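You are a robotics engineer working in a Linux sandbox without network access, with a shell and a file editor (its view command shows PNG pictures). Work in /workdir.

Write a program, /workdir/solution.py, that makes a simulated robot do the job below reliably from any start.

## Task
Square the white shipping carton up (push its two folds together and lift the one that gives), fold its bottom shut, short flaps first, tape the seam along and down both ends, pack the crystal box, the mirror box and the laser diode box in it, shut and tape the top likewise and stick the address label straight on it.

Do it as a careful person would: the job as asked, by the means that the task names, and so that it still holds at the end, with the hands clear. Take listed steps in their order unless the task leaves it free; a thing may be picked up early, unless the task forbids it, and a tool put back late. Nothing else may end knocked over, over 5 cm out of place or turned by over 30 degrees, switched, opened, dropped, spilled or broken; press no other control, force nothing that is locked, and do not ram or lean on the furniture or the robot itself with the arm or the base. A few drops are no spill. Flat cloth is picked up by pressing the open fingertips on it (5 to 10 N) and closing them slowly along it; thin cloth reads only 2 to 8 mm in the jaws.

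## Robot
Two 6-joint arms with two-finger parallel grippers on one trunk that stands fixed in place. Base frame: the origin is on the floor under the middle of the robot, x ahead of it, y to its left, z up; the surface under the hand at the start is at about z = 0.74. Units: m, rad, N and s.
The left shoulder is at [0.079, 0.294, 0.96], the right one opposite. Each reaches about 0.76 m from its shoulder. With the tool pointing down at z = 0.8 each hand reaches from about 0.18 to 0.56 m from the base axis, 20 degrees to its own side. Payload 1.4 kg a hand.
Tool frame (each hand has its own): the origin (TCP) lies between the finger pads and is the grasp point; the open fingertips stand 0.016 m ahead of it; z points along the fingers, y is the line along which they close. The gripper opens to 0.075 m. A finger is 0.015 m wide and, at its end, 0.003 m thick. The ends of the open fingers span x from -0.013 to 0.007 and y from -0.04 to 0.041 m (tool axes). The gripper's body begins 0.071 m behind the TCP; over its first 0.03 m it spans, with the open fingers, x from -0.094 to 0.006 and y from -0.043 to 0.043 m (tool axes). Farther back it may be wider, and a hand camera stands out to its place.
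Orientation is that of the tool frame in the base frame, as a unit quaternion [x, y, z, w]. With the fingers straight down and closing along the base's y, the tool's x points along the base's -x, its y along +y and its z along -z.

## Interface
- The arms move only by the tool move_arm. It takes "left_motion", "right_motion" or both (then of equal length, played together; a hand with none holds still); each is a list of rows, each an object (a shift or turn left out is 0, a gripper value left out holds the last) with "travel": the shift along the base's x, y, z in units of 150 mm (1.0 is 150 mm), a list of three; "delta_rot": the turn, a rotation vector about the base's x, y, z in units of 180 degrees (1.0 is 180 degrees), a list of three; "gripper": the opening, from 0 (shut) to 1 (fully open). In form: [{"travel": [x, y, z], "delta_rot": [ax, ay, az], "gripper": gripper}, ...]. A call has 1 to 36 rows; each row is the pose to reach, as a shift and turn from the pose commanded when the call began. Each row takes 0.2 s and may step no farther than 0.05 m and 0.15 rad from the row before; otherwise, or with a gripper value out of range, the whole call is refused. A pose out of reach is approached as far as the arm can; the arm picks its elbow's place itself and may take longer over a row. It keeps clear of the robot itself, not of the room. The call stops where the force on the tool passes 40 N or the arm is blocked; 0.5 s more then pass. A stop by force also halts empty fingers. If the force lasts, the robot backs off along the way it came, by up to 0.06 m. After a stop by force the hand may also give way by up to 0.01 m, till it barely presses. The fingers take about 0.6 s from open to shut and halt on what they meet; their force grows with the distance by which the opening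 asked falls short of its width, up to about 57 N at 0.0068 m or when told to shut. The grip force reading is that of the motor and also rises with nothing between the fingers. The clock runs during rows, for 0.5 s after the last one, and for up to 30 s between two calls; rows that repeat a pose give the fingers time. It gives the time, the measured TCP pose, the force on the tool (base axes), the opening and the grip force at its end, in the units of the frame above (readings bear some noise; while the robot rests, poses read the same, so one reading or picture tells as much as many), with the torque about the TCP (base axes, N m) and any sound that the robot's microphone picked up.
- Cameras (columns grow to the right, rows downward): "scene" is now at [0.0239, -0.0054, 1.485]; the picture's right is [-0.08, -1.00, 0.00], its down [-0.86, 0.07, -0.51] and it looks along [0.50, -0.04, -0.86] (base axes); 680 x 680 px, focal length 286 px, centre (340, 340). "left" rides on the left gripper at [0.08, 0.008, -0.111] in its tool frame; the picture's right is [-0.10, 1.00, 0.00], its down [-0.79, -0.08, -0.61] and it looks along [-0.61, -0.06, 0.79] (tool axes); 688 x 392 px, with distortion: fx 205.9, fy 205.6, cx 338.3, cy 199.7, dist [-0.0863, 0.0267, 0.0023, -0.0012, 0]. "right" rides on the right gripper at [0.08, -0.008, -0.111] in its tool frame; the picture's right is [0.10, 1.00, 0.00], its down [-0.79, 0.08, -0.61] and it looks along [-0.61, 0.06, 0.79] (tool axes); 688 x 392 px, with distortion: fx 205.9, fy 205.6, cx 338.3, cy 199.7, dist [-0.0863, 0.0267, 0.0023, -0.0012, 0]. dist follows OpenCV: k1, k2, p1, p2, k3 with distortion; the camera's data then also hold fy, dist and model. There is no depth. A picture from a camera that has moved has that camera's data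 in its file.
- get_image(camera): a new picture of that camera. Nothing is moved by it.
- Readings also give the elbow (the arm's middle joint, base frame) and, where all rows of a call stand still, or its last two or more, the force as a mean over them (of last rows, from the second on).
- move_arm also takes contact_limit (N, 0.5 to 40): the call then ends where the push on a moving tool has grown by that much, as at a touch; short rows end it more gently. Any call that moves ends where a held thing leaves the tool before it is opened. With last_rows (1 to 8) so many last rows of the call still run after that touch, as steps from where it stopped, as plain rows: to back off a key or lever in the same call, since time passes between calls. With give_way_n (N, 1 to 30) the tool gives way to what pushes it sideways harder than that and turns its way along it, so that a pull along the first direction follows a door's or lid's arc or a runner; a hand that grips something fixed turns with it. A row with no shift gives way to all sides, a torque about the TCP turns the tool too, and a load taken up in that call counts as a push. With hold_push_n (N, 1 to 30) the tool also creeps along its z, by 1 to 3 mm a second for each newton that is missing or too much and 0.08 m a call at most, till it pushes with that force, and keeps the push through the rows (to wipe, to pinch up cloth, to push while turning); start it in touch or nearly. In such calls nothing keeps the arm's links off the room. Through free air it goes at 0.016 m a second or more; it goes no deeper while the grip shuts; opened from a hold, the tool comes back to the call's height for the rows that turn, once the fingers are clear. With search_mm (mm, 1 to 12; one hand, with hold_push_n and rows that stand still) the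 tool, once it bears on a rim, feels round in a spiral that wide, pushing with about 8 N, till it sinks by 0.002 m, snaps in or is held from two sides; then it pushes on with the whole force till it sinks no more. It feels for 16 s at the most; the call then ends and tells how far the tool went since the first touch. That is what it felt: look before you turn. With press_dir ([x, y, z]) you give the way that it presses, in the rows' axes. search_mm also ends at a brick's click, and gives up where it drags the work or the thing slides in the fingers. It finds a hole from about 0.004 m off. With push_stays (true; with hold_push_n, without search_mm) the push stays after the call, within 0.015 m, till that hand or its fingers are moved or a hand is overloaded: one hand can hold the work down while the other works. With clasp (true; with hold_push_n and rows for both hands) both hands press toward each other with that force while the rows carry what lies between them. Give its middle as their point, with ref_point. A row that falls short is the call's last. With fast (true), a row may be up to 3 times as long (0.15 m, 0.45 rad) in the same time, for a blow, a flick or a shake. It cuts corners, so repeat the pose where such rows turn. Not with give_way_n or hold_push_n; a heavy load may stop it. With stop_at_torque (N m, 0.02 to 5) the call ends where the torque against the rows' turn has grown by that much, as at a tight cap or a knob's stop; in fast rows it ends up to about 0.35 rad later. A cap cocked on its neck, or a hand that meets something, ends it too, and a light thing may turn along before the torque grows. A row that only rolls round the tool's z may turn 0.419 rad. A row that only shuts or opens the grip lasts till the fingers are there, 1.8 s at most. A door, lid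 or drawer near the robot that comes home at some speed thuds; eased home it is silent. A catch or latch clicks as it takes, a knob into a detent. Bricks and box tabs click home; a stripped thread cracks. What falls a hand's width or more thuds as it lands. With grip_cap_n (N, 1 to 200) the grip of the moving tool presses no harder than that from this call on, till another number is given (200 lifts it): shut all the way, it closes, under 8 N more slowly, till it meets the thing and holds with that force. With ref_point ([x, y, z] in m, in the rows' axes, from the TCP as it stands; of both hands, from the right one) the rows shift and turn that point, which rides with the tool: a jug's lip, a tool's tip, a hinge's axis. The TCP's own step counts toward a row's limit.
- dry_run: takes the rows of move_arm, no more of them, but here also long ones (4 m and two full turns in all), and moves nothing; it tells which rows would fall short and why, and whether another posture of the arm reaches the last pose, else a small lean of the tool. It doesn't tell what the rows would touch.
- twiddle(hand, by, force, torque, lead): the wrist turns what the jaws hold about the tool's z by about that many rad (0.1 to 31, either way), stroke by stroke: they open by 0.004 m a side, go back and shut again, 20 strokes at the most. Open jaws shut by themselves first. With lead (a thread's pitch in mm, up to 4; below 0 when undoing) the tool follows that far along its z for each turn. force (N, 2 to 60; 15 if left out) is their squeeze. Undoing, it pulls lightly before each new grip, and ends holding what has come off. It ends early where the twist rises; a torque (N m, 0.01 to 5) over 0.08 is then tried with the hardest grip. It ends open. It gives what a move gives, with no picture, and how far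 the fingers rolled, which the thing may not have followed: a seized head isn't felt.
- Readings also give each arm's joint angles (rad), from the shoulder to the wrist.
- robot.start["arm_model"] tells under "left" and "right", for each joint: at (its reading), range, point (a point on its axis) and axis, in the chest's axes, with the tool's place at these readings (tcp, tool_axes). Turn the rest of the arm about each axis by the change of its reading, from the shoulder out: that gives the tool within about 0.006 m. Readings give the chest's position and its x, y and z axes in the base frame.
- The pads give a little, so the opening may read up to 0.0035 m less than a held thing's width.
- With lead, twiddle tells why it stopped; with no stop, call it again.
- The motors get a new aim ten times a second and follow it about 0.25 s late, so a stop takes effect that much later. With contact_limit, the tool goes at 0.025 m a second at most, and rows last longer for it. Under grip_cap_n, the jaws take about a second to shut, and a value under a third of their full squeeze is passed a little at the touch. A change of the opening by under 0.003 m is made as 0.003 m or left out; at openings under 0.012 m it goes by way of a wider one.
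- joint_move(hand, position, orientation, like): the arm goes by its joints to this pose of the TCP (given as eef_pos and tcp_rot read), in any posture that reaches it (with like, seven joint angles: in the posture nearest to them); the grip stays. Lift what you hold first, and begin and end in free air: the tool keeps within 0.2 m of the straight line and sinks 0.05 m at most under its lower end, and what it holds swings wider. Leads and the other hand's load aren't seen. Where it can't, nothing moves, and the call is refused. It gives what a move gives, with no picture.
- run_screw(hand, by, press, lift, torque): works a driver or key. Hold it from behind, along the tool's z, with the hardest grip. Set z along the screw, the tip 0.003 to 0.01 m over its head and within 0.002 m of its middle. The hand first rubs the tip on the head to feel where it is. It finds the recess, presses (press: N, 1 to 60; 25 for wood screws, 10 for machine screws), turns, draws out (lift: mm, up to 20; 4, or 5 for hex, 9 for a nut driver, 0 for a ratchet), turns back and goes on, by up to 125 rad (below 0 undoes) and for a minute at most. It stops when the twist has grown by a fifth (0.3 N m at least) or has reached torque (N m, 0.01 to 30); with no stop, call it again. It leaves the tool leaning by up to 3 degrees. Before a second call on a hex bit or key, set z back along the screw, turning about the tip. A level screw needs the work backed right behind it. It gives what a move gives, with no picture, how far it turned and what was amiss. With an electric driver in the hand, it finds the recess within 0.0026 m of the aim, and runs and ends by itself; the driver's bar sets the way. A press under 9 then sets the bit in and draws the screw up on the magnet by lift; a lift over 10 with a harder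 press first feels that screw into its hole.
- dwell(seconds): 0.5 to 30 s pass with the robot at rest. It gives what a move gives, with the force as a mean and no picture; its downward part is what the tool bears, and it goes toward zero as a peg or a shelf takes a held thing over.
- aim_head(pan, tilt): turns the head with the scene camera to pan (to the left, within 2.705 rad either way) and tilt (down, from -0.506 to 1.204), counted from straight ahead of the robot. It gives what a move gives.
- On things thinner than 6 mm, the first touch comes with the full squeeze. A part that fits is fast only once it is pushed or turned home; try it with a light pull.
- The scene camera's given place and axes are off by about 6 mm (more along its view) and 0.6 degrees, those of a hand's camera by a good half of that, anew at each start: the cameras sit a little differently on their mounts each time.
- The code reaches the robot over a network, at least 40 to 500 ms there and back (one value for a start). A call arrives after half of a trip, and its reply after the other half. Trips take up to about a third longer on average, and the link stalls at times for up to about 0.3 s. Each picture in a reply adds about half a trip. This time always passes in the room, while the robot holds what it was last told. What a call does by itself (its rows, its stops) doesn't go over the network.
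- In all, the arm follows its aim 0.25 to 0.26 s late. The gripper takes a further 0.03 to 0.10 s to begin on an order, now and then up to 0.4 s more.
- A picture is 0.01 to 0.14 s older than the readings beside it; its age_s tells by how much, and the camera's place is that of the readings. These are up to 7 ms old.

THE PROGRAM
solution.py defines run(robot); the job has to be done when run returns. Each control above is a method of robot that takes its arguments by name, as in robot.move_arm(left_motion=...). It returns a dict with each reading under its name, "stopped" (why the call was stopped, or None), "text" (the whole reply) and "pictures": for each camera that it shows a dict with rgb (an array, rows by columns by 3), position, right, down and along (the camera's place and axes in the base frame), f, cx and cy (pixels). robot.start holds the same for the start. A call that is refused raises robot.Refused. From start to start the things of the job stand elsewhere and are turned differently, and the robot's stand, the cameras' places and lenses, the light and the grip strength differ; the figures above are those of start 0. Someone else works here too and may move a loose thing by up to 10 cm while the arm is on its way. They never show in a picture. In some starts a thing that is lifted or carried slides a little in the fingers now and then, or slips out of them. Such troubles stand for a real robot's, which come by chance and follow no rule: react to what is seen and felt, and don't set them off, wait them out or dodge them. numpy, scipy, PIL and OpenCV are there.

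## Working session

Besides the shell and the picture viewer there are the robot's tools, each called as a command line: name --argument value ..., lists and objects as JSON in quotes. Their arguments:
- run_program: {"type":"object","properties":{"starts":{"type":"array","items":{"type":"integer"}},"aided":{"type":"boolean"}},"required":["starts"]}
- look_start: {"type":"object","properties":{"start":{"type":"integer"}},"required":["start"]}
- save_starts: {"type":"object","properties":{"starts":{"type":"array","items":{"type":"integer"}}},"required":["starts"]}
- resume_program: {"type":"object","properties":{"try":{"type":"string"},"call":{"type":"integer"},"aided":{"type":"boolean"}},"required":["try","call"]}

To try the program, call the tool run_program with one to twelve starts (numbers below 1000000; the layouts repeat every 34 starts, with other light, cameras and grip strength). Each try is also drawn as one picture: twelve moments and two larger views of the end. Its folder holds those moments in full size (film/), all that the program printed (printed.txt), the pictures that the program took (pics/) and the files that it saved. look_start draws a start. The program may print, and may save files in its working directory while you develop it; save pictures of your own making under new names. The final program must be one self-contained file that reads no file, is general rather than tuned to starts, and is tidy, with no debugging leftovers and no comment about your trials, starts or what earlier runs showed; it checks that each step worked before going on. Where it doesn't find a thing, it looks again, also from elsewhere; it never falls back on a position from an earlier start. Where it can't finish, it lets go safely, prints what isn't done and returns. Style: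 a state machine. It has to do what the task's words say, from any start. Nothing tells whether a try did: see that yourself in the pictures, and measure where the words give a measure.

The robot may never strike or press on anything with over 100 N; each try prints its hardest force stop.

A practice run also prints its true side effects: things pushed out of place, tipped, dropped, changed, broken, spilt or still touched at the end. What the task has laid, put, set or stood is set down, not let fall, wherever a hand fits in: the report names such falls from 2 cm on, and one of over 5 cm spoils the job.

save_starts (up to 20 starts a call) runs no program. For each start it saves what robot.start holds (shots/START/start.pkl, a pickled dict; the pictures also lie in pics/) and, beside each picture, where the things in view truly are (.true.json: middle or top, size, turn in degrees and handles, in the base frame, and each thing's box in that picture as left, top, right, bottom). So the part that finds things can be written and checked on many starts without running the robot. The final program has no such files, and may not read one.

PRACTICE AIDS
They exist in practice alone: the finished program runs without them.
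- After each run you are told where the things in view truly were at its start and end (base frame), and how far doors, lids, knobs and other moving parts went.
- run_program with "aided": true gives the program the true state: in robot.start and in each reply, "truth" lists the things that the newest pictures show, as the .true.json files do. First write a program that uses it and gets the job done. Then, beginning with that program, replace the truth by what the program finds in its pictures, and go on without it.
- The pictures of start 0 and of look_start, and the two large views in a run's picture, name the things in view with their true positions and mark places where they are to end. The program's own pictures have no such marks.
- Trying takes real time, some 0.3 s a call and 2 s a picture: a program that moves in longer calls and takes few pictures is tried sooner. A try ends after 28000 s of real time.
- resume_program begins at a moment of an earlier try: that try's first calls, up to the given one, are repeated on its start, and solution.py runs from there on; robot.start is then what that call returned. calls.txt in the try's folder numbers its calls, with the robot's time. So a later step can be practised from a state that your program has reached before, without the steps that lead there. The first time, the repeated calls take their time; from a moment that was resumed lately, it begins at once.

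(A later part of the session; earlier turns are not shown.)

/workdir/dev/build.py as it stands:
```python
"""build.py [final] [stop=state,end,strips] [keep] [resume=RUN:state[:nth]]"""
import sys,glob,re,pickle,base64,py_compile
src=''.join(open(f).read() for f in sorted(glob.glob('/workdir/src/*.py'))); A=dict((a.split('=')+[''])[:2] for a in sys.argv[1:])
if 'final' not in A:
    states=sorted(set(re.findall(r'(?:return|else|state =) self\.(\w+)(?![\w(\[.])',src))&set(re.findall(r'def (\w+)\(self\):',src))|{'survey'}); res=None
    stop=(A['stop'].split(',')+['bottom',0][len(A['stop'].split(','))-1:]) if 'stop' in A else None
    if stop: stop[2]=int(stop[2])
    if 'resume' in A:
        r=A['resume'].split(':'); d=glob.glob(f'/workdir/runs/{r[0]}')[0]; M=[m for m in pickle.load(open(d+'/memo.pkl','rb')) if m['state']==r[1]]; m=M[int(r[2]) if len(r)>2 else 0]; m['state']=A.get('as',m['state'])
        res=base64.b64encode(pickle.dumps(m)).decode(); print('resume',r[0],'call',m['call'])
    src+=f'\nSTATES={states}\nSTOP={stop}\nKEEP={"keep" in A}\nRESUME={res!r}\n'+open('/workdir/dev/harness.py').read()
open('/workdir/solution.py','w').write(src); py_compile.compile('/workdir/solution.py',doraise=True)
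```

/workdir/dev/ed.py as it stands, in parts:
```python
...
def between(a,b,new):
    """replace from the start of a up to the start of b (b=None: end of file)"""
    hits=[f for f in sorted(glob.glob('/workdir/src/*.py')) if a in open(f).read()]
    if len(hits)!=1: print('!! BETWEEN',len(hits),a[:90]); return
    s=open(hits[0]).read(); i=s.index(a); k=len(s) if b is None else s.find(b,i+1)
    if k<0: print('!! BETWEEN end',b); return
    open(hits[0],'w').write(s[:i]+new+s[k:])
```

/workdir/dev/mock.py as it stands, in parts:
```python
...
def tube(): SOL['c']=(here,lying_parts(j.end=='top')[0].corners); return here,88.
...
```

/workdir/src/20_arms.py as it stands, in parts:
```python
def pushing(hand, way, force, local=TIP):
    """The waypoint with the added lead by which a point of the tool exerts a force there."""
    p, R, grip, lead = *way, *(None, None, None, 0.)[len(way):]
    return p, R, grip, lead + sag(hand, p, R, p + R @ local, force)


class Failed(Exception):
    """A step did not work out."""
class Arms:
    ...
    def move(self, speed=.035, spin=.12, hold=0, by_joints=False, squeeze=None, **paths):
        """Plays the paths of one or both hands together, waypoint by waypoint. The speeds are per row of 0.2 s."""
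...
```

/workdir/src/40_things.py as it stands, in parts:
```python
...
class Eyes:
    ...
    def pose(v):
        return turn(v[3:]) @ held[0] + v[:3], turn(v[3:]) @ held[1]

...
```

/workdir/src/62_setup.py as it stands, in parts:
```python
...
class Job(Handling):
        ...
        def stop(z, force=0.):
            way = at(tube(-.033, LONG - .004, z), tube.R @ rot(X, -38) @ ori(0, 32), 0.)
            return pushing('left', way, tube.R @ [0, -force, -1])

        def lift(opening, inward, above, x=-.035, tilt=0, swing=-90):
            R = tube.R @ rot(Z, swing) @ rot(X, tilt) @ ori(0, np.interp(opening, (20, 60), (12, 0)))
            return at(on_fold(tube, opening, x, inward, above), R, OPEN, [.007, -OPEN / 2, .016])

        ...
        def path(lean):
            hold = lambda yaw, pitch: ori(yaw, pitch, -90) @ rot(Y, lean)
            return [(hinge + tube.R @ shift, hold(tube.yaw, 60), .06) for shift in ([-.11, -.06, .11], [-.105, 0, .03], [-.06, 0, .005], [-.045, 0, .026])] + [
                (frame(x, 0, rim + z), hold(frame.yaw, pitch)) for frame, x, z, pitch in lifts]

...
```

```bash
cd /workdir && cat dev/lg.sh; for s in 42 50 54; do echo "#### $s"; dev/lg.sh "117_start$s" 'square_up' 22 | cut -c1-230; done
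```

```text
#!/bin/bash
# lg.sh run from-state [nlines] [nth]   (consecutive lines of one caller are cut to the last; ALL=1 keeps them)
f=$(ls -d /workdir/runs/$1 | tail -1)/log.txt
n=$(grep -n "^== $2" $f | sed -n "${4:-1}p" | cut -d: -f1)
tail -n +${n:-1} $f | grep -v " home:" | awk -v all=$ALL '{k=($2 ~ /^\[/)?$3:NR; if(NR>1&&(k!=pk||all))print pl; pk=k; pl=$0} END{print pl}' | head -${3:-40} | sed -E 's/ +/ /g; s/, /,/g; s/([[,(-])0\./\1./g; s/ \[[0-9]+\] [a-z_]+:/ :/; s/<[a-z_]+:[0-9]+//; s/ a[0-4] / /g; s/ m[2-9][0-9]//g; s/ t0 / /' | cut -c1-170
#### 42
== square_up bottom call 77 t 110 | C[.419,-.095,.742] y-90 rz0.744 w2
 ? find_flat (.420,-.169,.8) T(.419,-.095,.0)
 79 :1223 l e[-4,4,-5] F[1,-1,-2] g0 r e[-1,1,1] F[0,0,0] g75 | C[.419,-.095,.742] y-90 rz0.744 w2
 80 :1224 l e[-6,5,-7] F[1,-1,-1] g0 r e[1,0,3] F[0,0,-2] g75 | C[.419,-.095,.742] y-90 rz0.744 w2
 81 :1225 l e[-5,5,5] F[7,-10,-13] g0 r e[1,0,3] F[0,0,-1] g75 | C[.419,-.095,.742] y-90 rz0.744 w2
 82 :1228 l e[-5,5,0] F[4,-6,-8] g0 r e[2,-17,1] F[0,3,0] g75 | C[.419,-.082,.742] y-90 rz0.744 w2
 85 :1230 l e[-4,3,2] F[3,-11,-7] g0 r e[1,0,0] F[0,8,0] g75 LAG49 | C[.421,-.082,.756] y-90 t7 rz0.781 w2
 86 :1231 l e[-3,3,1] F[3,-7,-6] g0 r e[2,-32,-1] a7 F[0,5,0] g75 | C[.421,-.08,.765] y-90 t12 rz0.806 w2
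 87 :1228 l e[-2,4,1] F[3,-5,-7] g0 r e[4,-18,3] F[0,3,-1] g75 | C[.422,-.083,.742] y-90 rz0.746 w2
 90 :1230 l e[-2,2,2] F[3,-10,-6] g0 r e[4,-1,0] F[0,8,0] g75 LAG50 | C[.423,-.082,.756] y-89 t7 rz0.781 w2
 91 :1231 l e[-2,3,1] F[2,-6,-5] g0 r e[3,-32,0] a7 F[0,5,0] g75 | C[.422,-.08,.765] y-90 t12 rz0.807 w2
 92 :1228 l e[-1,4,1] F[3,-4,-6] g0 r e[4,-17,3] F[0,3,-1] g75 | C[.422,-.083,.742] y-90 rz0.746 w2
 94 :1230 l e[0,0,0] F[0,0,0] g0 r e[0,0,0] F[0,0,0] g75 stopped in row 8 (left hand): the force on the tool passed its limit at 40 N (the readings are from after the sto
!! square_up Failed('the arm was stopped (stopped in row 8 (left hand): the force on the tool passed its limit at 40 N (the readings are from after the stop); the command
 ODD {'stops so far': '1,the hardest at 40 N'}
 95 :867 r e[-2,9,1] F[0,-1,0] g75 | C[.425,-.081,.743] y-91 rz0.744 w2
 ODD {'stops so far': '1,the hardest at 40 N'}
 96 :870 r e[-2,9,1] F[0,-1,0] g75 | C[.422,-.083,.743] y-92 t1 w2
 ODD {'stops so far': '1,the hardest at 40 N'}
 97 :872 r e[-6,12,-3] F[0,-2,2] g75 | C[.419,-.085,.744] y-95 t1 rz0.743 w2
 ODD {'stops so far': '1,the hardest at 40 N'}
 ODD {'stops so far': '1,the hardest at 40 N'}
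#### 50
== square_up bottom call 91 t 147 | C[.421,-.099,.742] y-90 rz0.744 w2
 ? find_flat (.421,-.172,.2) T(.421,-.099,.0)
 93 :1223 l e[-3,6,-7] F[0,0,0] g0 r e[-2,0,1] F[0,0,-1] g75 | C[.421,-.099,.742] y-90 rz0.744 w2
 94 :1224 l e[-6,6,-7] F[1,-1,-2] g0 r e[1,-1,2] F[0,0,-1] g75 | C[.421,-.099,.742] y-90 rz0.744 w2
 95 :1225 l e[-6,5,6] F[7,-11,-15] g0 r e[1,-1,2] F[0,0,-1] g75 | C[.421,-.099,.742] y-90 rz0.744 w2
 96 :1228 l e[-6,5,0] F[4,-7,-9] g0 r e[4,-16,2] F[0,3,-1] g75 | C[.423,-.086,.742] y-90 rz0.744 w2
 99 :1230 l e[-5,3,1] F[3,-11,-7] g0 r e[5,0,0] F[0,7,0] g75 LAG49 | C[.423,-.086,.756] y-90 t7 rz0.78 w2
 100 :1231 l e[-4,4,1] F[3,-7,-7] g0 r e[5,-32,-2] a7 F[0,5,1] g75 | C[.422,-.085,.764] y-91 t12 rz0.805 w2
 101 :1228 l e[-4,5,0] F[3,-5,-7] g0 r e[4,-17,3] F[0,3,-2] g75 | C[.423,-.087,.742] y-90 rz0.746 w2
 104 :1230 l e[-4,3,1] F[3,-11,-7] g0 r e[6,1,2] F[0,7,-1] g75 LAG49 | C[.423,-.085,.756] y-90 t7 rz0.781 w2
 105 :1231 l e[-3,4,1] F[3,-7,-6] g0 r e[6,-32,1] a7 F[0,5,-1] g75 | C[.423,-.084,.765] y-90 t12 rz0.807 w2
 106 :1228 l e[-3,5,0] F[3,-5,-7] g0 r e[4,-16,3] F[0,2,-1] g75 | C[.422,-.087,.742] y-91 rz0.745 w2
 108 :1230 l e[0,0,0] F[0,0,0] g0 r e[0,0,0] F[0,0,0] g75 stopped in row 8 (left hand): the force on the tool passed its limit at 40 N (the readings are from after the st
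!! square_up Failed('the arm was stopped (stopped in row 8 (left hand): the force on the tool passed its limit at 40 N (the readings are from after the stop); the command
 ODD {'stops so far': '1,the hardest at 40 N'}
 109 :867 r e[-1,8,1] F[0,-1,0] g75 | C[.422,-.087,.743] y-91 rz0.744 w2
 ODD {'stops so far': '1,the hardest at 40 N'}
 110 :870 r e[-1,8,1] F[0,-1,0] g75 | C[.42,-.089,.743] y-93 t1 w2
 ODD {'stops so far': '1,the hardest at 40 N'}
 111 :872 r e[-6,9,-3] F[0,-2,2] g75 | C[.416,-.091,.744] y-96 t1 rz0.743 w2
 ODD {'stops so far': '1,the hardest at 40 N'}
 ODD {'stops so far': '1,the hardest at 40 N'}
#### 54
== square_up bottom call 63 t 111 | C[.41,-.111,.742] y-88 rz0.744 w2
 ? find_flat (.412,-.185,2.3) T(.410,-.111,2.0)
 65 :1223 l e[-3,7,-7] F[1,-1,-1] g0 r e[-1,0,1] F[0,0,-1] g75 | C[.41,-.111,.742] y-88 rz0.744 w2
 66 :1224 l e[-6,6,-7] F[1,-1,-2] g0 r e[2,0,3] F[0,0,-2] g75 | C[.41,-.111,.742] y-88 rz0.744 w2
 67 :1225 l e[-4,5,7] F[8,-11,-15] g0 r e[2,0,4] F[0,0,-2] g75 | C[.41,-.111,.742] y-88 rz0.744 w2
 68 :1228 l e[-4,5,1] F[4,-6,-8] g0 r e[6,-17,3] F[0,3,-1] g75 | C[.411,-.101,.742] y-88 rz0.744 w2
 71 :1230 l e[-3,2,2] F[3,-10,-7] g0 r e[7,2,2] F[-1,7,0] g75 LAG50 | C[.413,-.098,.756] y-88 t7 rz0.78 w2
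 72 :1231 l e[-3,3,1] F[3,-7,-7] g0 r e[5,-30,-2] a7 F[0,5,1] g75 | C[.412,-.097,.764] y-89 t12 rz0.804 w2
 73 :1228 l e[-2,4,1] F[3,-5,-7] g0 r e[6,-16,3] F[0,2,-1] g75 | C[.412,-.099,.742] y-89 rz0.744 w2
 76 :1230 l e[-3,2,2] F[3,-10,-6] g0 r e[7,2,2] F[-1,7,-1] g75 LAG50 | C[.413,-.098,.756] y-88 t7 rz0.781 w2
 77 :1231 l e[-2,3,1] F[3,-6,-6] g0 r e[6,-31,-2] a7 F[0,5,1] g75 | C[.413,-.097,.764] y-89 t12 rz0.804 w2
 78 :1228 l e[-2,4,1] F[3,-4,-6] g0 r e[6,-16,3] F[0,2,-1] g75 | C[.413,-.099,.742] y-89 rz0.744 w2
 80 :1230 l e[0,0,0] F[0,0,0] g0 r e[0,0,0] F[0,0,0] g75 stopped in row 8 (left hand): the force on the tool passed its limit at 40 N (the readings are from after the sto
!! square_up Failed('the arm was stopped (stopped in row 8 (left hand): the force on the tool passed its limit at 40 N (the readings are from after the stop); the command
 ODD {'stops so far': '1,the hardest at 40 N'}
 81 :867 r e[-4,11,1] F[0,-2,-1] g75 | C[.413,-.1,.743] y-90 t1 rz0.744 w2
 ODD {'stops so far': '1,the hardest at 40 N'}
 82 :870 r e[-4,11,1] F[0,-2,-1] g75 | C[.411,-.102,.744] y-92 t1 rz0.743 w2
 ODD {'stops so far': '1,the hardest at 40 N'}
 83 :872 r e[-7,16,-3] a5 F[0,-3,2] g75 | C[.407,-.104,.744] y-94 t1 rz0.743 w2
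 ODD {'stops so far': '1,the hardest at 40 N'}
 ODD {'stops so far': '1,the hardest at 40 N'}
```

```bash
cd /workdir && for s in 42 50 54; do echo "#### $s"; ALL=1 dev/lg.sh "117_start$s" 'square_up' 70 2 | grep -v ODD | head -20 | cut -c1-200; done; for s in 43 51 53; do echo "#### $s"; ALL=1 dev/lg.sh "117_start$s" 'square_up' 16 1 | grep -v ODD | cut -c1-200; done
```

```text
#### 42
== square_up bottom call 104 t 160 | C[.409,-.094,.742] y-96 rz0.744 w2
 ? find_flat (.401,-.168,-5.8) T(.409,-.094,-6.0)
 106 :1223 l e[-6,1,-3] F[1,-1,-2] g0 r e[-1,2,1] F[0,0,-1] g75 | C[.409,-.094,.742] y-96 rz0.744 w2
 107 :1224 l e[-8,0,-4] F[1,0,-1] g0 r e[0,1,1] F[0,0,-1] g75 | C[.409,-.094,.742] y-96 rz0.744 w2
 108 :1225 l e[-7,0,5] F[4,-6,-9] g0 r e[6,2,5] F[0,0,-3] g75 | C[.409,-.094,.742] y-96 rz0.744 w2
 109 :1228 l e[-7,0,0] F[2,-3,-5] g0 r e[1,-21,1] a5 F[0,3,0] g75 | C[.409,-.086,.744] y-96 t1 rz0.743 w2
 110 :1230 l e[-8,-2,1] F[1,-7,-4] g0 r e[3,-2,-2] F[0,7,2] g75 | C[.41,-.086,.744] y-96 t1 rz0.758 w12
 111 :1230 l e[-8,-3,2] F[1,-10,-4] g0 r e[5,0,2] F[1,11,-1] g75 LAG64 | C[.41,-.085,.744] y-96 t1 rz0.759 w14
 112 :1230 l e[-8,-2,2] F[1,-8,-4] g0 r e[4,-1,0] F[0,8,1] g75 LAG46 | C[.41,-.085,.744] y-96 t1 rz0.766 w19
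 113 :1231 l e[-8,-1,1] F[2,-4,-4] g0 r e[0,-24,-3] a6 F[0,4,1] g75 | C[.409,-.086,.744] y-96 t1 rz0.781 w33
 114 :1237 l e[-8,-1,1] F[2,-4,-4] g0 r e[-3,-9,-1] F[0,2,-1] g75 m12 | C[.409,-.086,.744] y-96 t1 rz0.819 w91
 115 :1238 r e[2,-22,-7] a5 F[0,4,-1] g74 | C[.419,-.101,.76] y-92 t2 rz0.833 w116
 116 :1245 r e[-5,-15,-16] a5 F[0,1,-3] g75 | C[.42,-.099,.748] y-91 t3 rz0.811 w121
 117 :1240 l e[-3,-6,0] F[-1,3,2] g0 | C[.417,-.096,.742] y-90 rz0.811 w118
 118 :1250 r e[-26,-42,10] a10 F[1,6,-15] g74 LAG57 | C[.351,-.029,.746] y-121 t2 rz0.8 w135 bat=-5 let=10
 120 :1252 r e[-1,2,-2] F[0,-1,1] g75 | C[.369,-.015,.742] y-118 rz0.814 w111
 121 :1253 r e[0,2,-1] F[0,0,1] g75 | C[.369,-.015,.742] y-118 rz0.815 w110
== check_square bottom call 122 t 211 | C[.369,-.015,.742] y-118 rz0.819 w93
 ? find_tube False ('(.369,-.016,-27.7)',91.4) T(.369,-.015,-28.0)
== stand_up bottom call 124 t 211 | C[.369,-.015,.742] y-118 rz0.819 w93
#### 50
== square_up bottom call 132 t 217 | C[.416,-.098,.742] y-91 rz0.744 w2
 ? find_flat (.415,-.171,-.3) T(.416,-.098,-1.0)
 134 :1223 l e[-5,2,-4] F[1,-1,-1] g0 r e[0,1,-1] F[0,0,0] g75 | C[.416,-.098,.742] y-91 rz0.744 w2
 135 :1224 l e[-7,3,-4] F[2,-2,-3] g0 r e[1,0,2] F[0,0,-1] g75 | C[.416,-.098,.742] y-91 rz0.744 w2
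 136 :1225 l e[-7,1,6] F[6,-8,-12] g0 r e[1,1,2] F[0,0,-1] g75 | C[.416,-.098,.742] y-91 rz0.744 w2
 137 :1228 l e[-7,1,0] F[3,-4,-6] g0 r e[4,-20,2] F[0,3,-1] g75 | C[.416,-.089,.742] y-91 rz0.744 w2
 138 :1230 l e[-7,0,1] F[3,-8,-5] g0 r e[2,-1,-2] F[0,7,2] g75 | C[.414,-.089,.745] y-91 t2 rz0.761 w8
 139 :1230 l e[-8,-1,2] F[3,-12,-5] g0 LAG48 r e[5,3,3] F[0,10,-1] g75 LAG66 | C[.415,-.088,.742] y-90 t1 rz0.761 w14
 140 :1230 l e[-7,-1,1] F[2,-9,-5] g0 r e[4,1,0] F[0,7,0] g75 LAG48 | C[.415,-.089,.743] y-90 t1 rz0.767 w19
 141 :1231 l e[-6,1,0] F[2,-5,-5] g0 r e[1,-25,-3] a5 F[0,4,1] g75 | C[.414,-.089,.742] y-91 rz0.782 w31
 142 :1237 l e[-6,1,0] F[2,-4,-5] g0 r e[-1,-9,0] F[0,2,-1] g75 m19 | C[.412,-.09,.743] y-91 t1 rz0.819 w91
 143 :1238 r e[1,-7,-1] F[0,2,-1] g75 | C[.416,-.089,.744] y-88 t1 rz0.821 w92
 144 :1245 r e[0,2,2] F[0,1,-9] g75 | C[.417,-.089,.743] y-88 t1 rz0.819 w94
 145 :1240 l e[-2,-5,0] F[-1,3,2] g0 | C[.417,-.088,.742] y-88 rz0.819 w93
 146 :1250 r e[-1,2,8] F[0,2,-11] g75 | C[.42,-.074,.742] y-88 rz0.798 w135
 148 :1252 r e[1,1,-3] F[0,0,1] g75 | C[.419,-.074,.742] y-88 rz0.819 w94
 149 :1253 r e[0,0,-2] F[0,0,1] g75 | C[.419,-.074,.742] y-88 rz0.819 w92
== check_square bottom call 150 t 270 | C[.419,-.074,.742] y-88 rz0.819 w92
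 ? find_tube False ('(.420,-.078,2.1)',94.3) T(.419,-.074,2.0)
== stand_up bottom call 152 t 270 | C[.419,-.074,.742] y-88 rz0.819 w92
#### 54
== square_up bottom call 104 t 191 | C[.414,-.098,.742] y-90 rz0.744 w2
 ? find_flat (.414,-.172,.3) T(.414,-.098,.0)
 106 :1223 l e[-5,1,-1] F[1,-1,-3] g0 r e[-1,1,0] F[0,0,0] g75 | C[.414,-.098,.742] y-90 rz0.744 w2
 107 :1224 l e[-7,0,-1] F[2,-2,-4] g0 r e[2,0,3] F[0,0,-2] g75 | C[.414,-.098,.742] y-90 rz0.744 w2
 108 :1225 l e[-7,0,6] F[6,-8,-12] g0 r e[1,1,3] F[0,0,-2] g75 | C[.414,-.098,.742] y-90 rz0.744 w2
 109 :1228 l e[-4,-1,1] F[2,-1,-3] g0 r e[4,-21,3] F[0,3,-1] g75 | C[.414,-.091,.742] y-90 rz0.744 w2
 110 :1230 l e[-5,-1,2] F[2,-7,-4] g0 r e[2,0,1] F[0,6,0] g75 | C[.413,-.088,.75] y-90 t4 rz0.766 w4
 111 :1230 l e[-5,-1,3] F[2,-11,-5] g0 LAG47 r e[4,5,4] F[0,10,-2] g75 LAG64 | C[.414,-.087,.743] y-89 t1 rz0.761 w14
 112 :1230 l e[-4,-1,2] F[2,-8,-4] g0 r e[3,3,1] F[0,7,0] g75 LAG46 | C[.414,-.088,.743] y-89 t1 rz0.767 w19
 113 :1231 l e[-4,0,2] F[2,-5,-5] g0 r e[2,-23,-2] a5 F[0,4,1] g75 | C[.413,-.088,.744] y-90 t1 rz0.784 w30
 114 :1237 l e[-3,1,1] F[2,-4,-4] g0 r e[0,-9,1] F[0,2,-2] g75 m19 | C[.413,-.09,.743] y-90 t1 rz0.819 w90
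 115 :1238 r e[1,-6,0] F[0,2,-1] g75 | C[.417,-.088,.743] y-88 t1 rz0.82 w92
 116 :1245 r e[1,0,1] F[0,1,-9] g75 | C[.417,-.088,.743] y-88 t1 rz0.819 w92
 117 :1240 l e[-4,-4,0] F[0,2,1] g0 | C[.417,-.087,.742] y-87 rz0.819 w91
 118 :1250 r e[-4,-4,4] F[0,3,-11] g74 | C[.414,-.083,.742] y-89 rz0.798 w135 let=5
 120 :1252 r e[2,2,-1] F[0,0,1] g75 | C[.414,-.08,.742] y-89 rz0.819 w93
 121 :1253 r e[2,3,-1] F[0,-1,1] g75 | C[.414,-.08,.742] y-89 rz0.819 w92
== check_square bottom call 122 t 248 | C[.414,-.08,.742] y-89 rz0.819 w92
 ? find_tube False ('(.414,-.084,.4)',93.9) T(.414,-.080,1.0)
== stand_up bottom call 124 t 248 | C[.414,-.08,.742] y-89 rz0.819 w92
#### 43
== square_up bottom call 78 t 111 | C[.417,-.098,.742] y-91 rz0.744 w2
 ? find_flat (.415,-.172,-.2) T(.417,-.098,-1.0)
 80 :1223 l e[-2,6,-4] F[1,-2,-2] g0 r e[-3,-1,4] F[1,0,-2] g75 | C[.417,-.098,.742] y-91 rz0.744 w2
 81 :1224 l e[-6,4,-7] F[0,0,0] g0 r e[2,0,3] F[0,0,-1] g75 | C[.417,-.098,.742] y-91 rz0.744 w2
 82 :1225 l e[-6,4,3] F[5,-8,-11] g0 r e[2,0,2] F[0,0,-1] g75 | C[.417,-.098,.742] y-91 rz0.744 w2
 83 :1228 l e[-6,4,0] F[4,-6,-8] g0 r e[2,-15,-1] F[0,2,1] g75 | C[.417,-.084,.742] y-91 rz0.744 w2
 84 :1230 l e[-7,3,1] F[4,-11,-8] g0 r e[1,4,0] F[0,6,0] g75 | C[.417,-.084,.752] y-90 t5 rz0.77 w2
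 85 :1230 l e[-6,1,2] F[3,-13,-6] g0 LAG50 r e[4,6,4] F[0,10,-2] g75 LAG64 | C[.419,-.084,.753] y-90 t5 rz0.773 w2
 86 :1230 l e[-5,1,2] F[3,-10,-6] g0 r e[5,2,3] F[0,7,-1] g75 LAG47 | C[.419,-.084,.757] y-90 t8 rz0.784 w2
 87 :1231 l e[-5,3,1] F[3,-6,-6] g0 r e[3,-30,0] a7 F[0,5,0] g75 | C[.418,-.083,.766] y-91 t12 rz0.808 w2
 88 :1237 l e[4,13,1] F[4,-9,-9] g0 r e[7,-95,8] a22 F[1,15,-6] g75 m17 LAG98 | C[.426,-.067,.785] y-92 t23 rz0.859 w2
 89 :1238 r e[1,-7,0] F[0,2,-1] g75 | C[.429,-.076,.743] y-91 t1 rz0.82 w86
 90 :1245 r e[-2,-9,-4] F[0,2,-8] g75 | C[.429,-.076,.743] y-91 rz0.817 w81
 91 :1240 l e[-1,-1,-5] F[-2,3,4] g0 | C[.428,-.074,.742] y-90 rz0.817 w79
 92 :1250 r e[-7,-1,-18] F[0,1,-1] g75 | C[.432,.021,.742] y-93 rz0.782 w33
 94 :1252 r e[-1,1,-2] F[0,0,1] g75 | C[.432,.021,.742] y-93 rz0.782 w33
#### 51
== square_up bottom call 77 t 120 | C[.422,-.094,.742] y-88 rz0.744 w2
 ? find_flat (.423,-.167,2.1) T(.422,-.094,2.0)
 79 :1223 l e[-3,6,-6] F[1,-2,-2] g0 r e[-2,0,1] F[0,0,0] g75 | C[.422,-.094,.742] y-88 rz0.744 w2
 80 :1224 l e[-5,5,-6] F[0,-1,-1] g0 r e[2,-1,2] F[0,0,-1] g75 | C[.422,-.094,.742] y-88 rz0.744 w2
 81 :1225 l e[0,3,7] F[5,-8,-11] g0 r e[2,0,2] F[0,0,-1] g75 | C[.422,-.094,.742] y-88 rz0.744 w2
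 82 :1228 l e[0,2,1] F[2,-3,-4] g0 r e[2,-18,-1] F[0,3,1] g75 | C[.423,-.083,.742] y-88 rz0.744 w2
 83 :1230 l e[0,1,2] F[2,-7,-4] g0 r e[0,0,0] F[0,6,0] g75 | C[.423,-.083,.751] y-88 t5 rz0.77 w2
 84 :1230 l e[1,2,3] F[2,-11,-4] g0 LAG53 r e[3,5,3] F[0,10,-1] g75 LAG66 | C[.424,-.08,.753] y-88 t5 rz0.773 w2
 85 :1230 l e[1,2,2] F[2,-9,-5] g0 r e[1,1,1] F[0,7,0] g75 LAG48 | C[.424,-.08,.756] y-88 t7 rz0.783 w2
 86 :1231 l e[1,4,1] F[2,-5,-5] g0 r e[2,-31,-3] a6 F[0,5,1] g75 | C[.423,-.079,.765] y-89 t12 rz0.807 w2
 87 :1228 l e[1,4,1] F[2,-3,-5] g0 r e[3,-16,2] F[0,2,-1] g75 | C[.424,-.081,.743] y-88 rz0.747 w2
 88 :1230 l e[1,3,2] F[2,-8,-5] g0 r e[1,3,0] F[0,6,0] g75 | C[.424,-.08,.752] y-88 t5 rz0.77 w2
 89 :1230 l e[2,3,3] F[2,-15,-5] g0 LAG70 r e[4,8,5] F[-1,13,-2] g75 LAG83 | C[.425,-.078,.753] y-88 t6 rz0.774 w2
 90 :1230 l e[2,4,2] F[2,-9,-5] g0 r e[3,3,2] F[0,7,-1] g75 LAG47 | C[.425,-.078,.757] y-88 t8 rz0.784 w2
 91 :1231 l e[2,5,1] F[2,-6,-5] g0 r e[3,-29,-2] a6 F[0,5,1] g75 | C[.425,-.077,.765] y-89 t12 rz0.807 w2
 92 :1237 l e[6,11,1] F[3,-8,-8] g0 r e[7,-99,10] a21 F[1,15,-7] g75 LAG100 | C[.428,-.065,.785] y-90 t23 rz0.86 w2
#### 53
== square_up bottom call 91 t 134 | C[.476,-.135,.742] y-108 rz0.744 w2
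 ? find_flat (.420,-.168,-1.2) T(.476,-.135,-18.0)
 93 :1223 l e[-2,6,-4] F[1,-2,-2] g0 r e[-2,2,1] F[0,0,-1] g75 | C[.476,-.135,.742] y-108 rz0.744 w2
 94 :1224 l e[-5,5,-6] F[1,-2,-2] g0 r e[1,0,3] F[0,0,-1] g75 | C[.476,-.135,.742] y-108 rz0.744 w2
 95 :1225 l e[-2,4,8] F[6,-10,-13] g0 r e[1,1,3] F[0,0,-1] g75 | C[.476,-.135,.742] y-108 rz0.744 w2
 96 :1228 l e[-1,3,0] F[2,-3,-5] g0 r e[3,-17,2] F[0,3,-1] g75 | C[.476,-.135,.742] y-108 rz0.744 w2
 97 :1230 l e[-2,2,2] F[2,-8,-5] g0 r e[3,1,0] F[0,6,0] g75 | C[.476,-.135,.742] y-108 rz0.768 w2
 98 :1230 l e[-1,1,3] F[2,-11,-5] g0 LAG48 r e[5,4,2] F[0,10,-1] g75 LAG65 | C[.476,-.135,.742] y-108 rz0.77 w2
 99 :1230 l e[-1,2,2] F[2,-9,-5] g0 r e[4,0,-1] F[0,7,1] g75 LAG48 | C[.476,-.135,.742] y-108 rz0.78 w2
 100 :1231 l e[0,3,1] F[2,-5,-5] g0 r e[2,-31,-2] a7 F[0,5,0] g75 | C[.476,-.135,.742] y-108 rz0.806 w2
 101 :1228 l e[0,4,1] F[2,-4,-5] g0 r e[3,-16,3] F[0,2,-1] g75 | C[.476,-.135,.742] y-108 rz0.745 w2
 102 :1230 l e[0,2,2] F[2,-8,-5] g0 r e[3,2,0] F[0,6,0] g75 | C[.476,-.135,.742] y-108 rz0.768 w2
 103 :1230 l e[0,1,3] F[1,-14,-4] g0 LAG64 r e[6,7,5] F[0,13,-2] g75 LAG82 | C[.476,-.135,.742] y-108 rz0.772 w2
 104 :1230 l e[1,3,2] F[1,-9,-4] g0 r e[4,1,1] F[0,7,0] g75 LAG47 | C[.476,-.135,.742] y-108 rz0.781 w2
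 105 :1231 l e[1,4,1] F[1,-5,-4] g0 r e[2,-30,-2] a7 F[0,5,0] g75 | C[.476,-.135,.742] y-108 rz0.805 w2
 106 :1228 l e[2,5,1] F[2,-3,-5] g0 r e[3,-15,3] F[0,2,-1] g75 | C[.476,-.135,.742] y-108 rz0.745 w2
```

```bash
cd /workdir && for r in 111_start82 111_start44 111_start47 105_start83 111_start42; do echo "#### $r"; ALL=1 dev/lg.sh "$r" 'square_up' 13 1 | grep -v ODD | tail -n +5 | cut -c1-200; done; ls runs/111_start82; grep -n "def square_up" -A32 runs/111_start82/solution.py 2>/dev/null | tail -18
```

```text
#### 111_start82
 97 :1171 l e[-4,4,4] F[5,-8,-11] g0 r e[3,0,3] F[0,0,-2] g75 | C[.347,-.098,.742] y-78 rz0.744 w2
 98 :1173 l e[-4,4,0] F[3,-5,-7] g0 r e[2,-16,0] F[0,2,1] g75 | C[.347,-.098,.742] y-78 rz0.744 w2
 99 :1175 l e[-4,1,2] F[3,-10,-6] g0 r e[2,3,0] F[0,6,0] g75 | C[.347,-.098,.742] y-78 rz0.769 w2
 100 :1175 l e[-9,-5,4] F[3,-22,-5] g0 LAG117 r e[12,12,14] a7 F[0,17,-6] g75 LAG110 | C[.347,-.098,.742] y-78 rz0.768 w19
 101 :1175 l e[-7,-3,2] F[2,-9,-4] g0 r e[5,3,2] F[0,7,-1] g75 LAG47 | C[.347,-.098,.742] y-78 rz0.768 w21
 102 :1176 l e[-6,0,1] F[2,-5,-5] g0 r e[2,-24,-3] a5 F[0,4,1] g75 | C[.347,-.098,.742] y-78 rz0.786 w28
 103 :1180 l e[-3,2,0] F[2,-4,-4] g0 r e[2,-10,1] F[0,2,-1] g75 | C[.347,-.098,.742] y-78 rz0.819 w89
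 104 :1181 r e[2,-7,0] F[0,2,-1] g75 | C[.347,-.098,.742] y-78 rz0.82 w91
 105 :1188 r e[0,-2,-1] F[0,1,-9] g75 | C[.347,-.098,.742] y-78 rz0.819 w90
#### 111_start44
 66 :1171 l e[-4,4,5] F[6,-9,-12] g0 r e[2,-1,3] F[0,0,-2] g75 | C[.418,-.095,.742] y-90 rz0.744 w2
 67 :1173 l e[-4,4,0] F[3,-5,-6] g0 r e[2,-16,1] F[0,3,0] g75 | C[.417,-.082,.742] y-90 rz0.744 w2
 68 :1175 l e[-6,2,1] F[3,-10,-6] g0 r e[1,2,-1] F[0,6,1] g75 | C[.417,-.081,.751] y-90 t5 rz0.768 w2
 69 :1175 l e[-7,-5,3] F[2,-20,-3] g0 LAG112 r e[9,11,11] a6 F[0,17,-5] g75 LAG109 | C[.42,-.083,.743] y-88 t1 rz0.766 w18
 70 :1175 l e[-5,-1,1] F[2,-10,-4] g0 r e[4,4,1] F[0,7,0] g75 | C[.419,-.083,.742] y-89 rz0.768 w20
 71 :1176 l e[-3,2,0] F[2,-5,-4] g0 r e[2,-22,-3] a5 F[0,4,1] g75 | C[.418,-.083,.745] y-90 t2 rz0.786 w29
 72 :1180 l e[-1,4,0] F[2,-4,-4] g0 r e[1,-11,0] F[0,2,-1] g75 m19 | C[.42,-.083,.743] y-90 t1 rz0.819 w88
 73 :1181 r e[1,-7,0] F[0,2,-1] g75 | C[.423,-.082,.744] y-88 t1 rz0.822 w90
 74 :1188 r e[0,-1,0] F[0,1,-9] g75 | C[.424,-.082,.743] y-88 t1 rz0.819 w90
#### 111_start47
 80 :1171 l e[-3,4,4] F[5,-7,-10] g0 r e[2,-1,3] F[0,0,-1] g75 | C[.426,-.096,.742] y-89 rz0.744 w2
 81 :1173 l e[-3,4,0] F[3,-4,-6] g0 r e[5,-16,1] F[0,2,0] g75 | C[.427,-.083,.742] y-89 rz0.744 w2
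 82 :1175 l e[-4,1,2] F[3,-10,-6] g0 r e[1,2,0] F[0,6,0] g75 | C[.425,-.083,.751] y-89 t4 rz0.767 w2
 83 :1175 l e[-3,-4,5] F[2,-21,-4] g0 LAG112 r e[6,12,12] a6 F[0,17,-6] g75 LAG110 | C[.427,-.083,.743] y-88 t2 rz0.766 w18
 84 :1175 l e[-4,-1,2] F[2,-10,-4] g0 r e[4,4,0] F[0,7,0] g75 LAG46 | C[.425,-.084,.743] y-88 t1 rz0.767 w19
 85 :1176 l e[-4,0,1] F[2,-5,-5] g0 r e[3,-25,-3] a5 F[0,4,1] g75 | C[.425,-.085,.747] y-89 t2 rz0.787 w26
 86 :1180 l e[-3,1,1] F[2,-4,-5] g0 r e[2,-10,1] F[0,2,-1] g75 m19 | C[.425,-.087,.743] y-89 t1 rz0.819 w89
 87 :1181 r e[1,-7,-1] F[0,2,-1] g75 | C[.429,-.085,.743] y-87 t1 rz0.82 w92
 88 :1188 r e[0,0,1] F[0,1,-9] g75 | C[.429,-.085,.743] y-87 t1 rz0.819 w91
#### 105_start83
 108 :1162 l e[-2,4,3] F[4,-6,-9] g0 r e[2,0,6] F[0,0,-3] g75 | C[.416,-.096,.742] y-89 rz0.744 w2
 109 :1164 l e[-1,4,0] F[2,-4,-5] g0 r e[0,-16,3] F[0,2,-2] g75 | C[.417,-.087,.742] y-90 rz0.744 w2
 110 :1166 l e[-2,1,2] F[2,-9,-5] g0 r e[1,3,2] F[0,6,-1] g75 | C[.416,-.086,.751] y-89 t5 rz0.744 w2
 111 :1166 l e[-3,-4,4] F[2,-20,-3] g0 LAG118 r e[6,12,15] a6 F[0,17,-8] g75 LAG107 | C[.417,-.087,.743] y-87 t2 rz0.744 w19
 112 :1166 l e[-4,-1,2] F[2,-9,-4] g0 r e[5,5,4] F[0,7,-2] g75 | C[.416,-.088,.742] y-88 t1 rz0.744 w21
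 113 :1167 l e[-2,-1,1] F[1,-3,-2] g0 r e[1,-24,2] a5 F[0,4,-1] g75 | C[.415,-.089,.746] y-89 t2 rz0.744 w28
 114 :1171 l e[-2,0,1] F[1,-2,-2] g0 r e[2,-10,4] F[0,2,-3] g75 | C[.416,-.091,.743] y-89 t1 rz0.744 w90
 115 :1172 r e[1,-7,4] F[0,2,-3] g75 | C[.42,-.089,.744] y-87 t1 w92
 116 :1179 r e[-1,-5,-1] F[0,2,-9] g75 | C[.42,-.089,.743] y-87 t1 rz0.744 w90
#### 111_start42
 80 :1171 l e[-4,5,6] F[7,-11,-15] g0 r e[2,0,2] F[0,0,-1] g75 | C[.417,-.096,.742] y-89 rz0.744 w2
 81 :1173 l e[-4,5,0] F[4,-6,-8] g0 r e[3,-17,1] F[0,3,0] g75 | C[.416,-.081,.742] y-89 rz0.744 w2
 82 :1175 l e[-4,2,2] F[3,-11,-7] g0 r e[2,1,-1] F[0,6,0] g75 | C[.417,-.081,.751] y-89 t4 rz0.768 w2
 83 :1175 l e[0,0,0] F[0,0,0] g0 r e[0,0,0] F[0,0,0] g75 stopped in row 8 (left hand): the force on the tool passed its limit at 40 N (the readings are from after the sto
!! square_up Failed('the arm was stopped (stopped in row 8 (left hand): the force on the tool passed its limit at 40 N (the readings are from after the stop); the command
 84 :860 r e[-1,9,1] F[0,-1,0] g75 | C[.414,-.086,.743] y-90 rz0.744 w2
 85 :863 r e[-1,9,1] F[0,-1,0] g75 | C[.411,-.089,.743] y-92 t1 w2
 86 :865 r e[-6,9,-4] F[0,-2,2] g75 | C[.408,-.091,.744] y-95 t1 rz0.743 w2
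 88 :860 l e[1,-1,2] F[0,0,0] g0 | C[.405,-.093,.745] y-96 t2 rz0.743 w2
calls.txt
film
film.png
log.txt
memo.pkl
pics
printed.txt
solution.py
1170-        arms.move(.018, left=[stop(.015)], right=[lift(0, -.03, .015)])
1171-        arms.move(.006, hold=1, left=[stop(-.004)], right=[lift(0, -.03, -.003)])
1172-        floor = arms.pose('left')[0][2] - stop(0)[0][2]
1173-        arms.move(.005, left=[stop(floor)], right=[lift(0, .018, -.002)])
1174-        for force, opening in ((6, 12), (17.5, 12), (7, 18)):
1175-            arms.move(.01, hold=1, left=[stop(floor, force)], right=[pushing('right', lift(opening, 0, -.003), force * tube.R[:, 1])])
1176-        arms.move(.008, left=[stop(floor, 2)], right=[lift(35, .018, -.009)])
1177-        if (arms.goal['right'][0] - arms.pose('right')[0]) @ tube.R[:, 1] > .03:
1178-            arms.move(.01, left=[stop(floor)], right=[lift(0, .01, 0), lift(0, -.02, 0)])
1179-            raise Failed('the fold did not give')
1180-        arms.move(.01, left=[stop(floor, 1)], right=[lift(a, .015, -.002 - a * .0002) for a in (50, 70, 85)])
1181-        arms.move(.015, .1, right=[lift(85, .015, -.016, -.015, 27)] + [lift(87, .015, -.016, -.015, 27, a) for a in (-60, -30, 0)])
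1182-        self.press_top(tube, 88, .07)
1183-        arms.shift(.02, left=[[0, .015, .035], [-.02, .1, .15]])
1184-        self.overfold(tube, .07)
1185-        return self.check_square
1186-
1187-    def press_top(self, tube, opening, inward):
```

```bash
cd /workdir && python3 - <<'E'
import sys; sys.path.insert(0,'dev')
from ed import *
between("        floor = arms.pose('left')[0][2] - stop(0)[0][2]\n", "        arms.move(.015, .1, right=[lift(85, .015, -.016, -.015, 27)]",
"""        for most in (17.5, 20):
            for inward in (0, .018):
                floor = arms.pose('left')[0][2] - stop(0)[0][2]
                arms.move(.005, left=[stop(floor)], right=[lift(0, inward, -.002)])
            for force, opening in ((6, 12), (most, 12), (7, 18)):
                arms.move(.01, hold=1, left=[stop(floor, force)], right=[pushing('right', lift(opening, 0, -.003), force * tube.R[:, 1])])
            arms.move(.008, left=[stop(floor, 2)], right=[lift(35, .018, -.009), lift(50, .015, -.012)])
            if (arms.goal['right'][0] - arms.pose('right')[0]) @ tube.R[:, 1] < .035:
                break
            arms.move(.01, left=[stop(floor - .002)], right=[lift(0, .018, -.002)])
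        else:
            arms.move(.01, right=[lift(0, -.02, 0)])
            raise Failed('the fold did not give')
        arms.move(.01, left=[stop(floor, 1)], right=[lift(a, .015, -.002 - a * .0002) for a in (70, 85)])
""")
E
sed -n '/def square_up/,/def press_top/p' src/62_setup.py | tail -28; cat dev/ed.py | head -30; python3 dev/build.py stop=stand_up,bottom,0 resume=117_start42:square_up
```

```text
        def lift(opening, inward, above, x=-.035, tilt=0, swing=-90):
            R = tube.R @ rot(Z, swing) @ rot(X, tilt) @ ori(0, np.interp(opening, (20, 60), (12, 0)))
            return at(on_fold(tube, opening, x, inward, above), R, OPEN, [.007, -OPEN / 2, .016])

        arms.move(by_joints=True, left=[stop(.1)], right=[lift(0, -.032, .12)])
        arms.move(.018, left=[stop(.015)], right=[lift(0, -.03, .015)])
        arms.move(.006, hold=1, left=[stop(-.004)], right=[lift(0, -.03, -.003)])
        for most in (17.5, 20):
            for inward in (0, .018):
                floor = arms.pose('left')[0][2] - stop(0)[0][2]
                arms.move(.005, left=[stop(floor)], right=[lift(0, inward, -.002)])
            for force, opening in ((6, 12), (most, 12), (7, 18)):
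                arms.move(.01, hold=1, left=[stop(floor, force)], right=[pushing('right', lift(opening, 0, -.003), force * tube.R[:, 1])])
            arms.move(.008, left=[stop(floor, 2)], right=[lift(35, .018, -.009), lift(50, .015, -.012)])
            if (arms.goal['right'][0] - arms.pose('right')[0]) @ tube.R[:, 1] < .035:
                break
            arms.move(.01, left=[stop(floor - .002)], right=[lift(0, .018, -.002)])
        else:
            arms.move(.01, right=[lift(0, -.02, 0)])
            raise Failed('the fold did not give')
        arms.move(.01, left=[stop(floor, 1)], right=[lift(a, .015, -.002 - a * .0002) for a in (70, 85)])
        arms.move(.015, .1, right=[lift(85, .015, -.016, -.015, 27)] + [lift(87, .015, -.016, -.015, 27, a) for a in (-60, -30, 0)])
        self.press_top(tube, 88, .07)
        arms.shift(.02, left=[[0, .015, .035], [-.02, .1, .15]])
        self.overfold(tube, .07)
        return self.check_square

    def press_top(self, tube, opening, inward):
import glob
def sub(a,b,files='/workdir/src/*.py',all=False):
    hits=[f for f in sorted(glob.glob(files)) if a in open(f).read()]
    if not hits or (not all and (len(hits)>1 or open(hits[0]).read().count(a)>1)): print('!! SUB',len(hits),a[:90]); return
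    for f in hits:
        s=open(f).read(); open(f,'w').write(s.replace(a,b))
def between(a,b,new):
    """replace from the start of a up to the start of b (b=None: end of file)"""
    hits=[f for f in sorted(glob.glob('/workdir/src/*.py')) if a in open(f).read()]
    if len(hits)!=1: print('!! BETWEEN',len(hits),a[:90]); return
    s=open(hits[0]).read(); i=s.index(a); k=len(s) if b is None else s.find(b,i+1)
    if k<0: print('!! BETWEEN end',b); return
    open(hits[0],'w').write(s[:i]+new+s[k:])
resume 117_start42 call 77
```

resume_program --try "117_start42" --call 77 --aided true

```text
start 42: the program ran to its end; ended at 193 s after 39 calls; force stops 1, the hardest at 40 N; side effects: none; picture: runs/118_start42/film.png
truly, at the start (base frame, m): white shipping carton middle [0.451, -0.086, 0.742], turned -88.0 degrees; crystal box middle [0.419, 0.29, 0.757], turned -51.0 degrees; white shipping carton inside top [0.407, -0.088, 0.818], turned -88.0 degrees; mirror box middle [0.345, 0.068, 0.757], turned -61.0 degrees; laser diode box middle [0.363, 0.187, 0.755], turned -13.0 degrees; address label middle [0.552, 0.12, 0.815], turned -83.0 degrees; white shipping carton front bottom flap middle [0.362, -0.089, 0.742], turned to 0.0 degrees (shut 90.0, open 0.0); white shipping carton left bottom flap middle [0.365, -0.054, 0.748], turned to 0.0 degrees (shut 90.0, open 0.0); white shipping carton back bottom flap middle [0.368, -0.239, 0.751], turned to 0.0 degrees (shut 90.0, open 0.0); white shipping carton left wall middle [0.45, -0.051, 0.748], turned to 2.0 degrees (shut 90.0, open 0.0); white shipping carton back wall middle [0.457, -0.236, 0.751], turned to 178.0 degrees (shut 90.0, open 0.0); label feeder middle [0.578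, 0.123, 0.777], turned -83.0 degrees; white shipping carton left top flap middle [0.535, -0.047, 0.748], turned to 0.0 degrees (shut 90.0, open 0.0); white shipping carton front top flap middle [0.54, -0.082, 0.742], turned to 0.0 degrees (shut 90.0, open 0.0); white shipping carton back top flap middle [0.546, -0.232, 0.751], turned to 0.0 degrees (shut 90.0, open 0.0)
truly, at the end (base frame, m): white shipping carton middle [0.408, -0.086, 0.742], turned -96.0 degrees; crystal box middle [0.419, 0.29, 0.757], turned -51.0 degrees; white shipping carton inside top [0.364, -0.081, 0.818], turned -96.0 degrees; mirror box middle [0.323, 0.329, 0.757], turned -83.0 degrees; laser diode box middle [0.363, 0.187, 0.755], turned -13.0 degrees; address label middle [0.552, 0.12, 0.815], turned -83.0 degrees; red tape gun middle [0.382, -0.555, 0.769], turned -113.0 degrees; white shipping carton left bottom flap middle [0.336, 0.037, 0.819], turned to 1.3 degrees (shut 90.0, open 0.0); white shipping carton right bottom flap middle [0.311, -0.185, 0.819], turned to -0.8 degrees (shut 90.0, open 0.0); white shipping carton left wall middle [0.421, 0.028, 0.819], turned to 92.1 degrees (shut 90.0, open 0.0); white shipping carton right wall middle [0.396, -0.194, 0.819], turned to 92.1 degrees (shut 90.0, open 0.0); white shipping carton back bottom flap middle [0.32, -0.071, 0.895], turned to 0.0 degrees (shut 90.0, open 0.0); white shipping carton right top flap middle [0.48, -0.204, 0.819], turned to 0.0 degrees (shut 90.0, open 0.0); white shipping carton left top flap middle [0.505, 0.018, 0.819], turned to 1.3 degrees (shut 90.0, open 0.0); white shipping carton back wall middle [0.409, -0.08, 0.895], turned to 88.0 degrees (shut 90.0, open 0.0); label feeder middle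 [0.578, 0.123, 0.777], turned -83.0 degrees
truly, parts that move: white shipping carton front bottom flap turns from 90 (shut) to 0 (open) degrees: 0 at the start, 0 to 3.3 on the way, 1.3 at the end; white shipping carton left bottom flap turns from 90 (shut) to 0 (open) degrees: 0 at the start, -0.8 to 1.4 on the way, 1.3 at the end; white shipping carton back bottom flap turns from 90 (shut) to 0 (open) degrees: 0 at the start, 0 to 0 on the way, 0 at the end; white shipping carton left wall turns from 90 (shut) to 0 (open) degrees: 2 at the start, 2 to 135 on the way, 92.1 at the end; white shipping carton back wall turns from 90 (shut) to 0 (open) degrees: 178 at the start, 45 to 178 on the way, 88 at the end; white shipping carton left top flap turns from 90 (shut) to 0 (open) degrees: 0 at the start, 0 to 6.8 on the way, 1.3 at the end; white shipping carton front top flap turns from 90 (shut) to 0 (open) degrees: 0 at the start, 0 to 0.4 on the way, 0.4 at the end; white shipping carton back top flap turns from 90 (shut) to 0 (open) degrees: 0 at the start, -3.3 to 0.1 on the way, -1.3 at the end
square_up: the arm was stopped (stopped in row 10 (left hand): the force on the tool passed its limit at 40 N (the readings are from after the stop); the commanded pose is now the measured one)
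The job is at its end.
```

```bash
cd /workdir && ALL=1 dev/lg.sh "118*" 'square_up' 26 1 | grep -v ODD | tail -n +5 | cut -c1-200; python3 dev/build.py stop=stand_up,bottom,0 resume=117_start54:square_up
```

```text
 81 :1225 l e[-5,5,5] F[7,-10,-14] g0 r e[2,0,3] F[0,0,-2] g75 | C[.419,-.095,.742] y-90 w2
 82 :1229 l e[-5,5,1] F[4,-6,-8] g0 r e[2,-6,1] F[0,1,0] g75 | C[.419,-.089,.742] y-89 w2
 83 :1229 l e[-5,5,0] F[4,-6,-8] g0 r e[1,-16,0] F[0,3,0] g75 | C[.419,-.082,.742] y-89 w2
 84 :1231 l e[-4,2,1] F[3,-11,-6] g0 r e[2,1,0] F[0,6,0] g75 | C[.42,-.082,.751] y-89 t5 w2
 85 :1231 l e[0,0,0] F[0,0,0] g0 r e[0,0,0] F[0,0,0] g75 stopped in row 10 (left hand): the force on the tool passed its limit at 40 N (the readings are from after the st
!! square_up Failed('the arm was stopped (stopped in row 10 (left hand): the force on the tool passed its limit at 40 N (the readings are from after the stop); the comman
 86 :867 r e[-1,8,0] F[0,-1,0] g75 | C[.418,-.086,.743] y-90 t1 w2
 87 :870 r e[-1,8,0] F[0,-1,0] g75 | C[.416,-.088,.744] y-92 t1 w2
 88 :872 r e[-5,12,-5] F[0,-2,2] g75 | C[.413,-.09,.744] y-94 t1 w2
 90 :867 l e[-2,-3,1] F[0,1,0] g0 | C[.41,-.094,.745] y-94 t2 w2
 91 :870 l e[-2,-5,3] F[0,1,0] g12 | C[.409,-.102,.747] y-95 t3 w3
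 92 :872 l e[-3,-6,1] F[-1,4,3] g12 | C[.409,-.102,.742] y-95 w3
== check_square bottom call 93 t 139 | C[.409,-.102,.742] y-95 w3
== slide_flat bottom call 94 t 139 | C[.409,-.102,.742] y-95 w3
resume 117_start54 call 63
```

```bash
cd /workdir; grep -n "passed its limit" runs/118_start42/log.txt | cut -c1-700; grep -n " W " runs/11[17]_*/log.txt | cut -c1-200 | head -20; sed -n '/^# -* harness/,$p' dev/harness.py | head -5; grep -n "wrist_force" dev/harness.py; sed -n 83,88p runs/118_start42/calls.txt | cut -c1-300; tail -5 runs/118_start42/calls.txt | cut -c1-200
```

```text
9:  85 [125] square_up:1231 l e[0,0,0] a0 F[0,0,0] g0 m34 r e[0,0,0] a0 F[0,0,0] g75 m40  stopped in row 10 (left hand): the force on the tool passed its limit at 40 N (the readings are from after the stop); the commanded pose is now the measured one | C[0.42, -0.082, 0.742] y-90 t0 w2
10:!! square_up Failed('the arm was stopped (stopped in row 10 (left hand): the force on the tool passed its limit at 40 N (the readings are from after the stop); the commanded pose is now the measured one)')
35:                _w = [round(float(np.linalg.norm(o[h + '_wrist_force']))) for h in HANDS]
36:                if max(_w) > 26: log('   W', _w, [np.round(o[h + '_wrist_force']).astype(int).tolist() for h in HANDS])
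83 120.4 s move_arm
84 122.2 s move_arm
85 124.9 s move_arm
86 125.7 s move_arm
87 126.9 s move_arm
88 129.1 s move_arm
112 189.4 s move_arm
113 190.8 s move_arm
114 193.0 s move_arm
115 193.1 s get_image
116 193.4 s get_image
```

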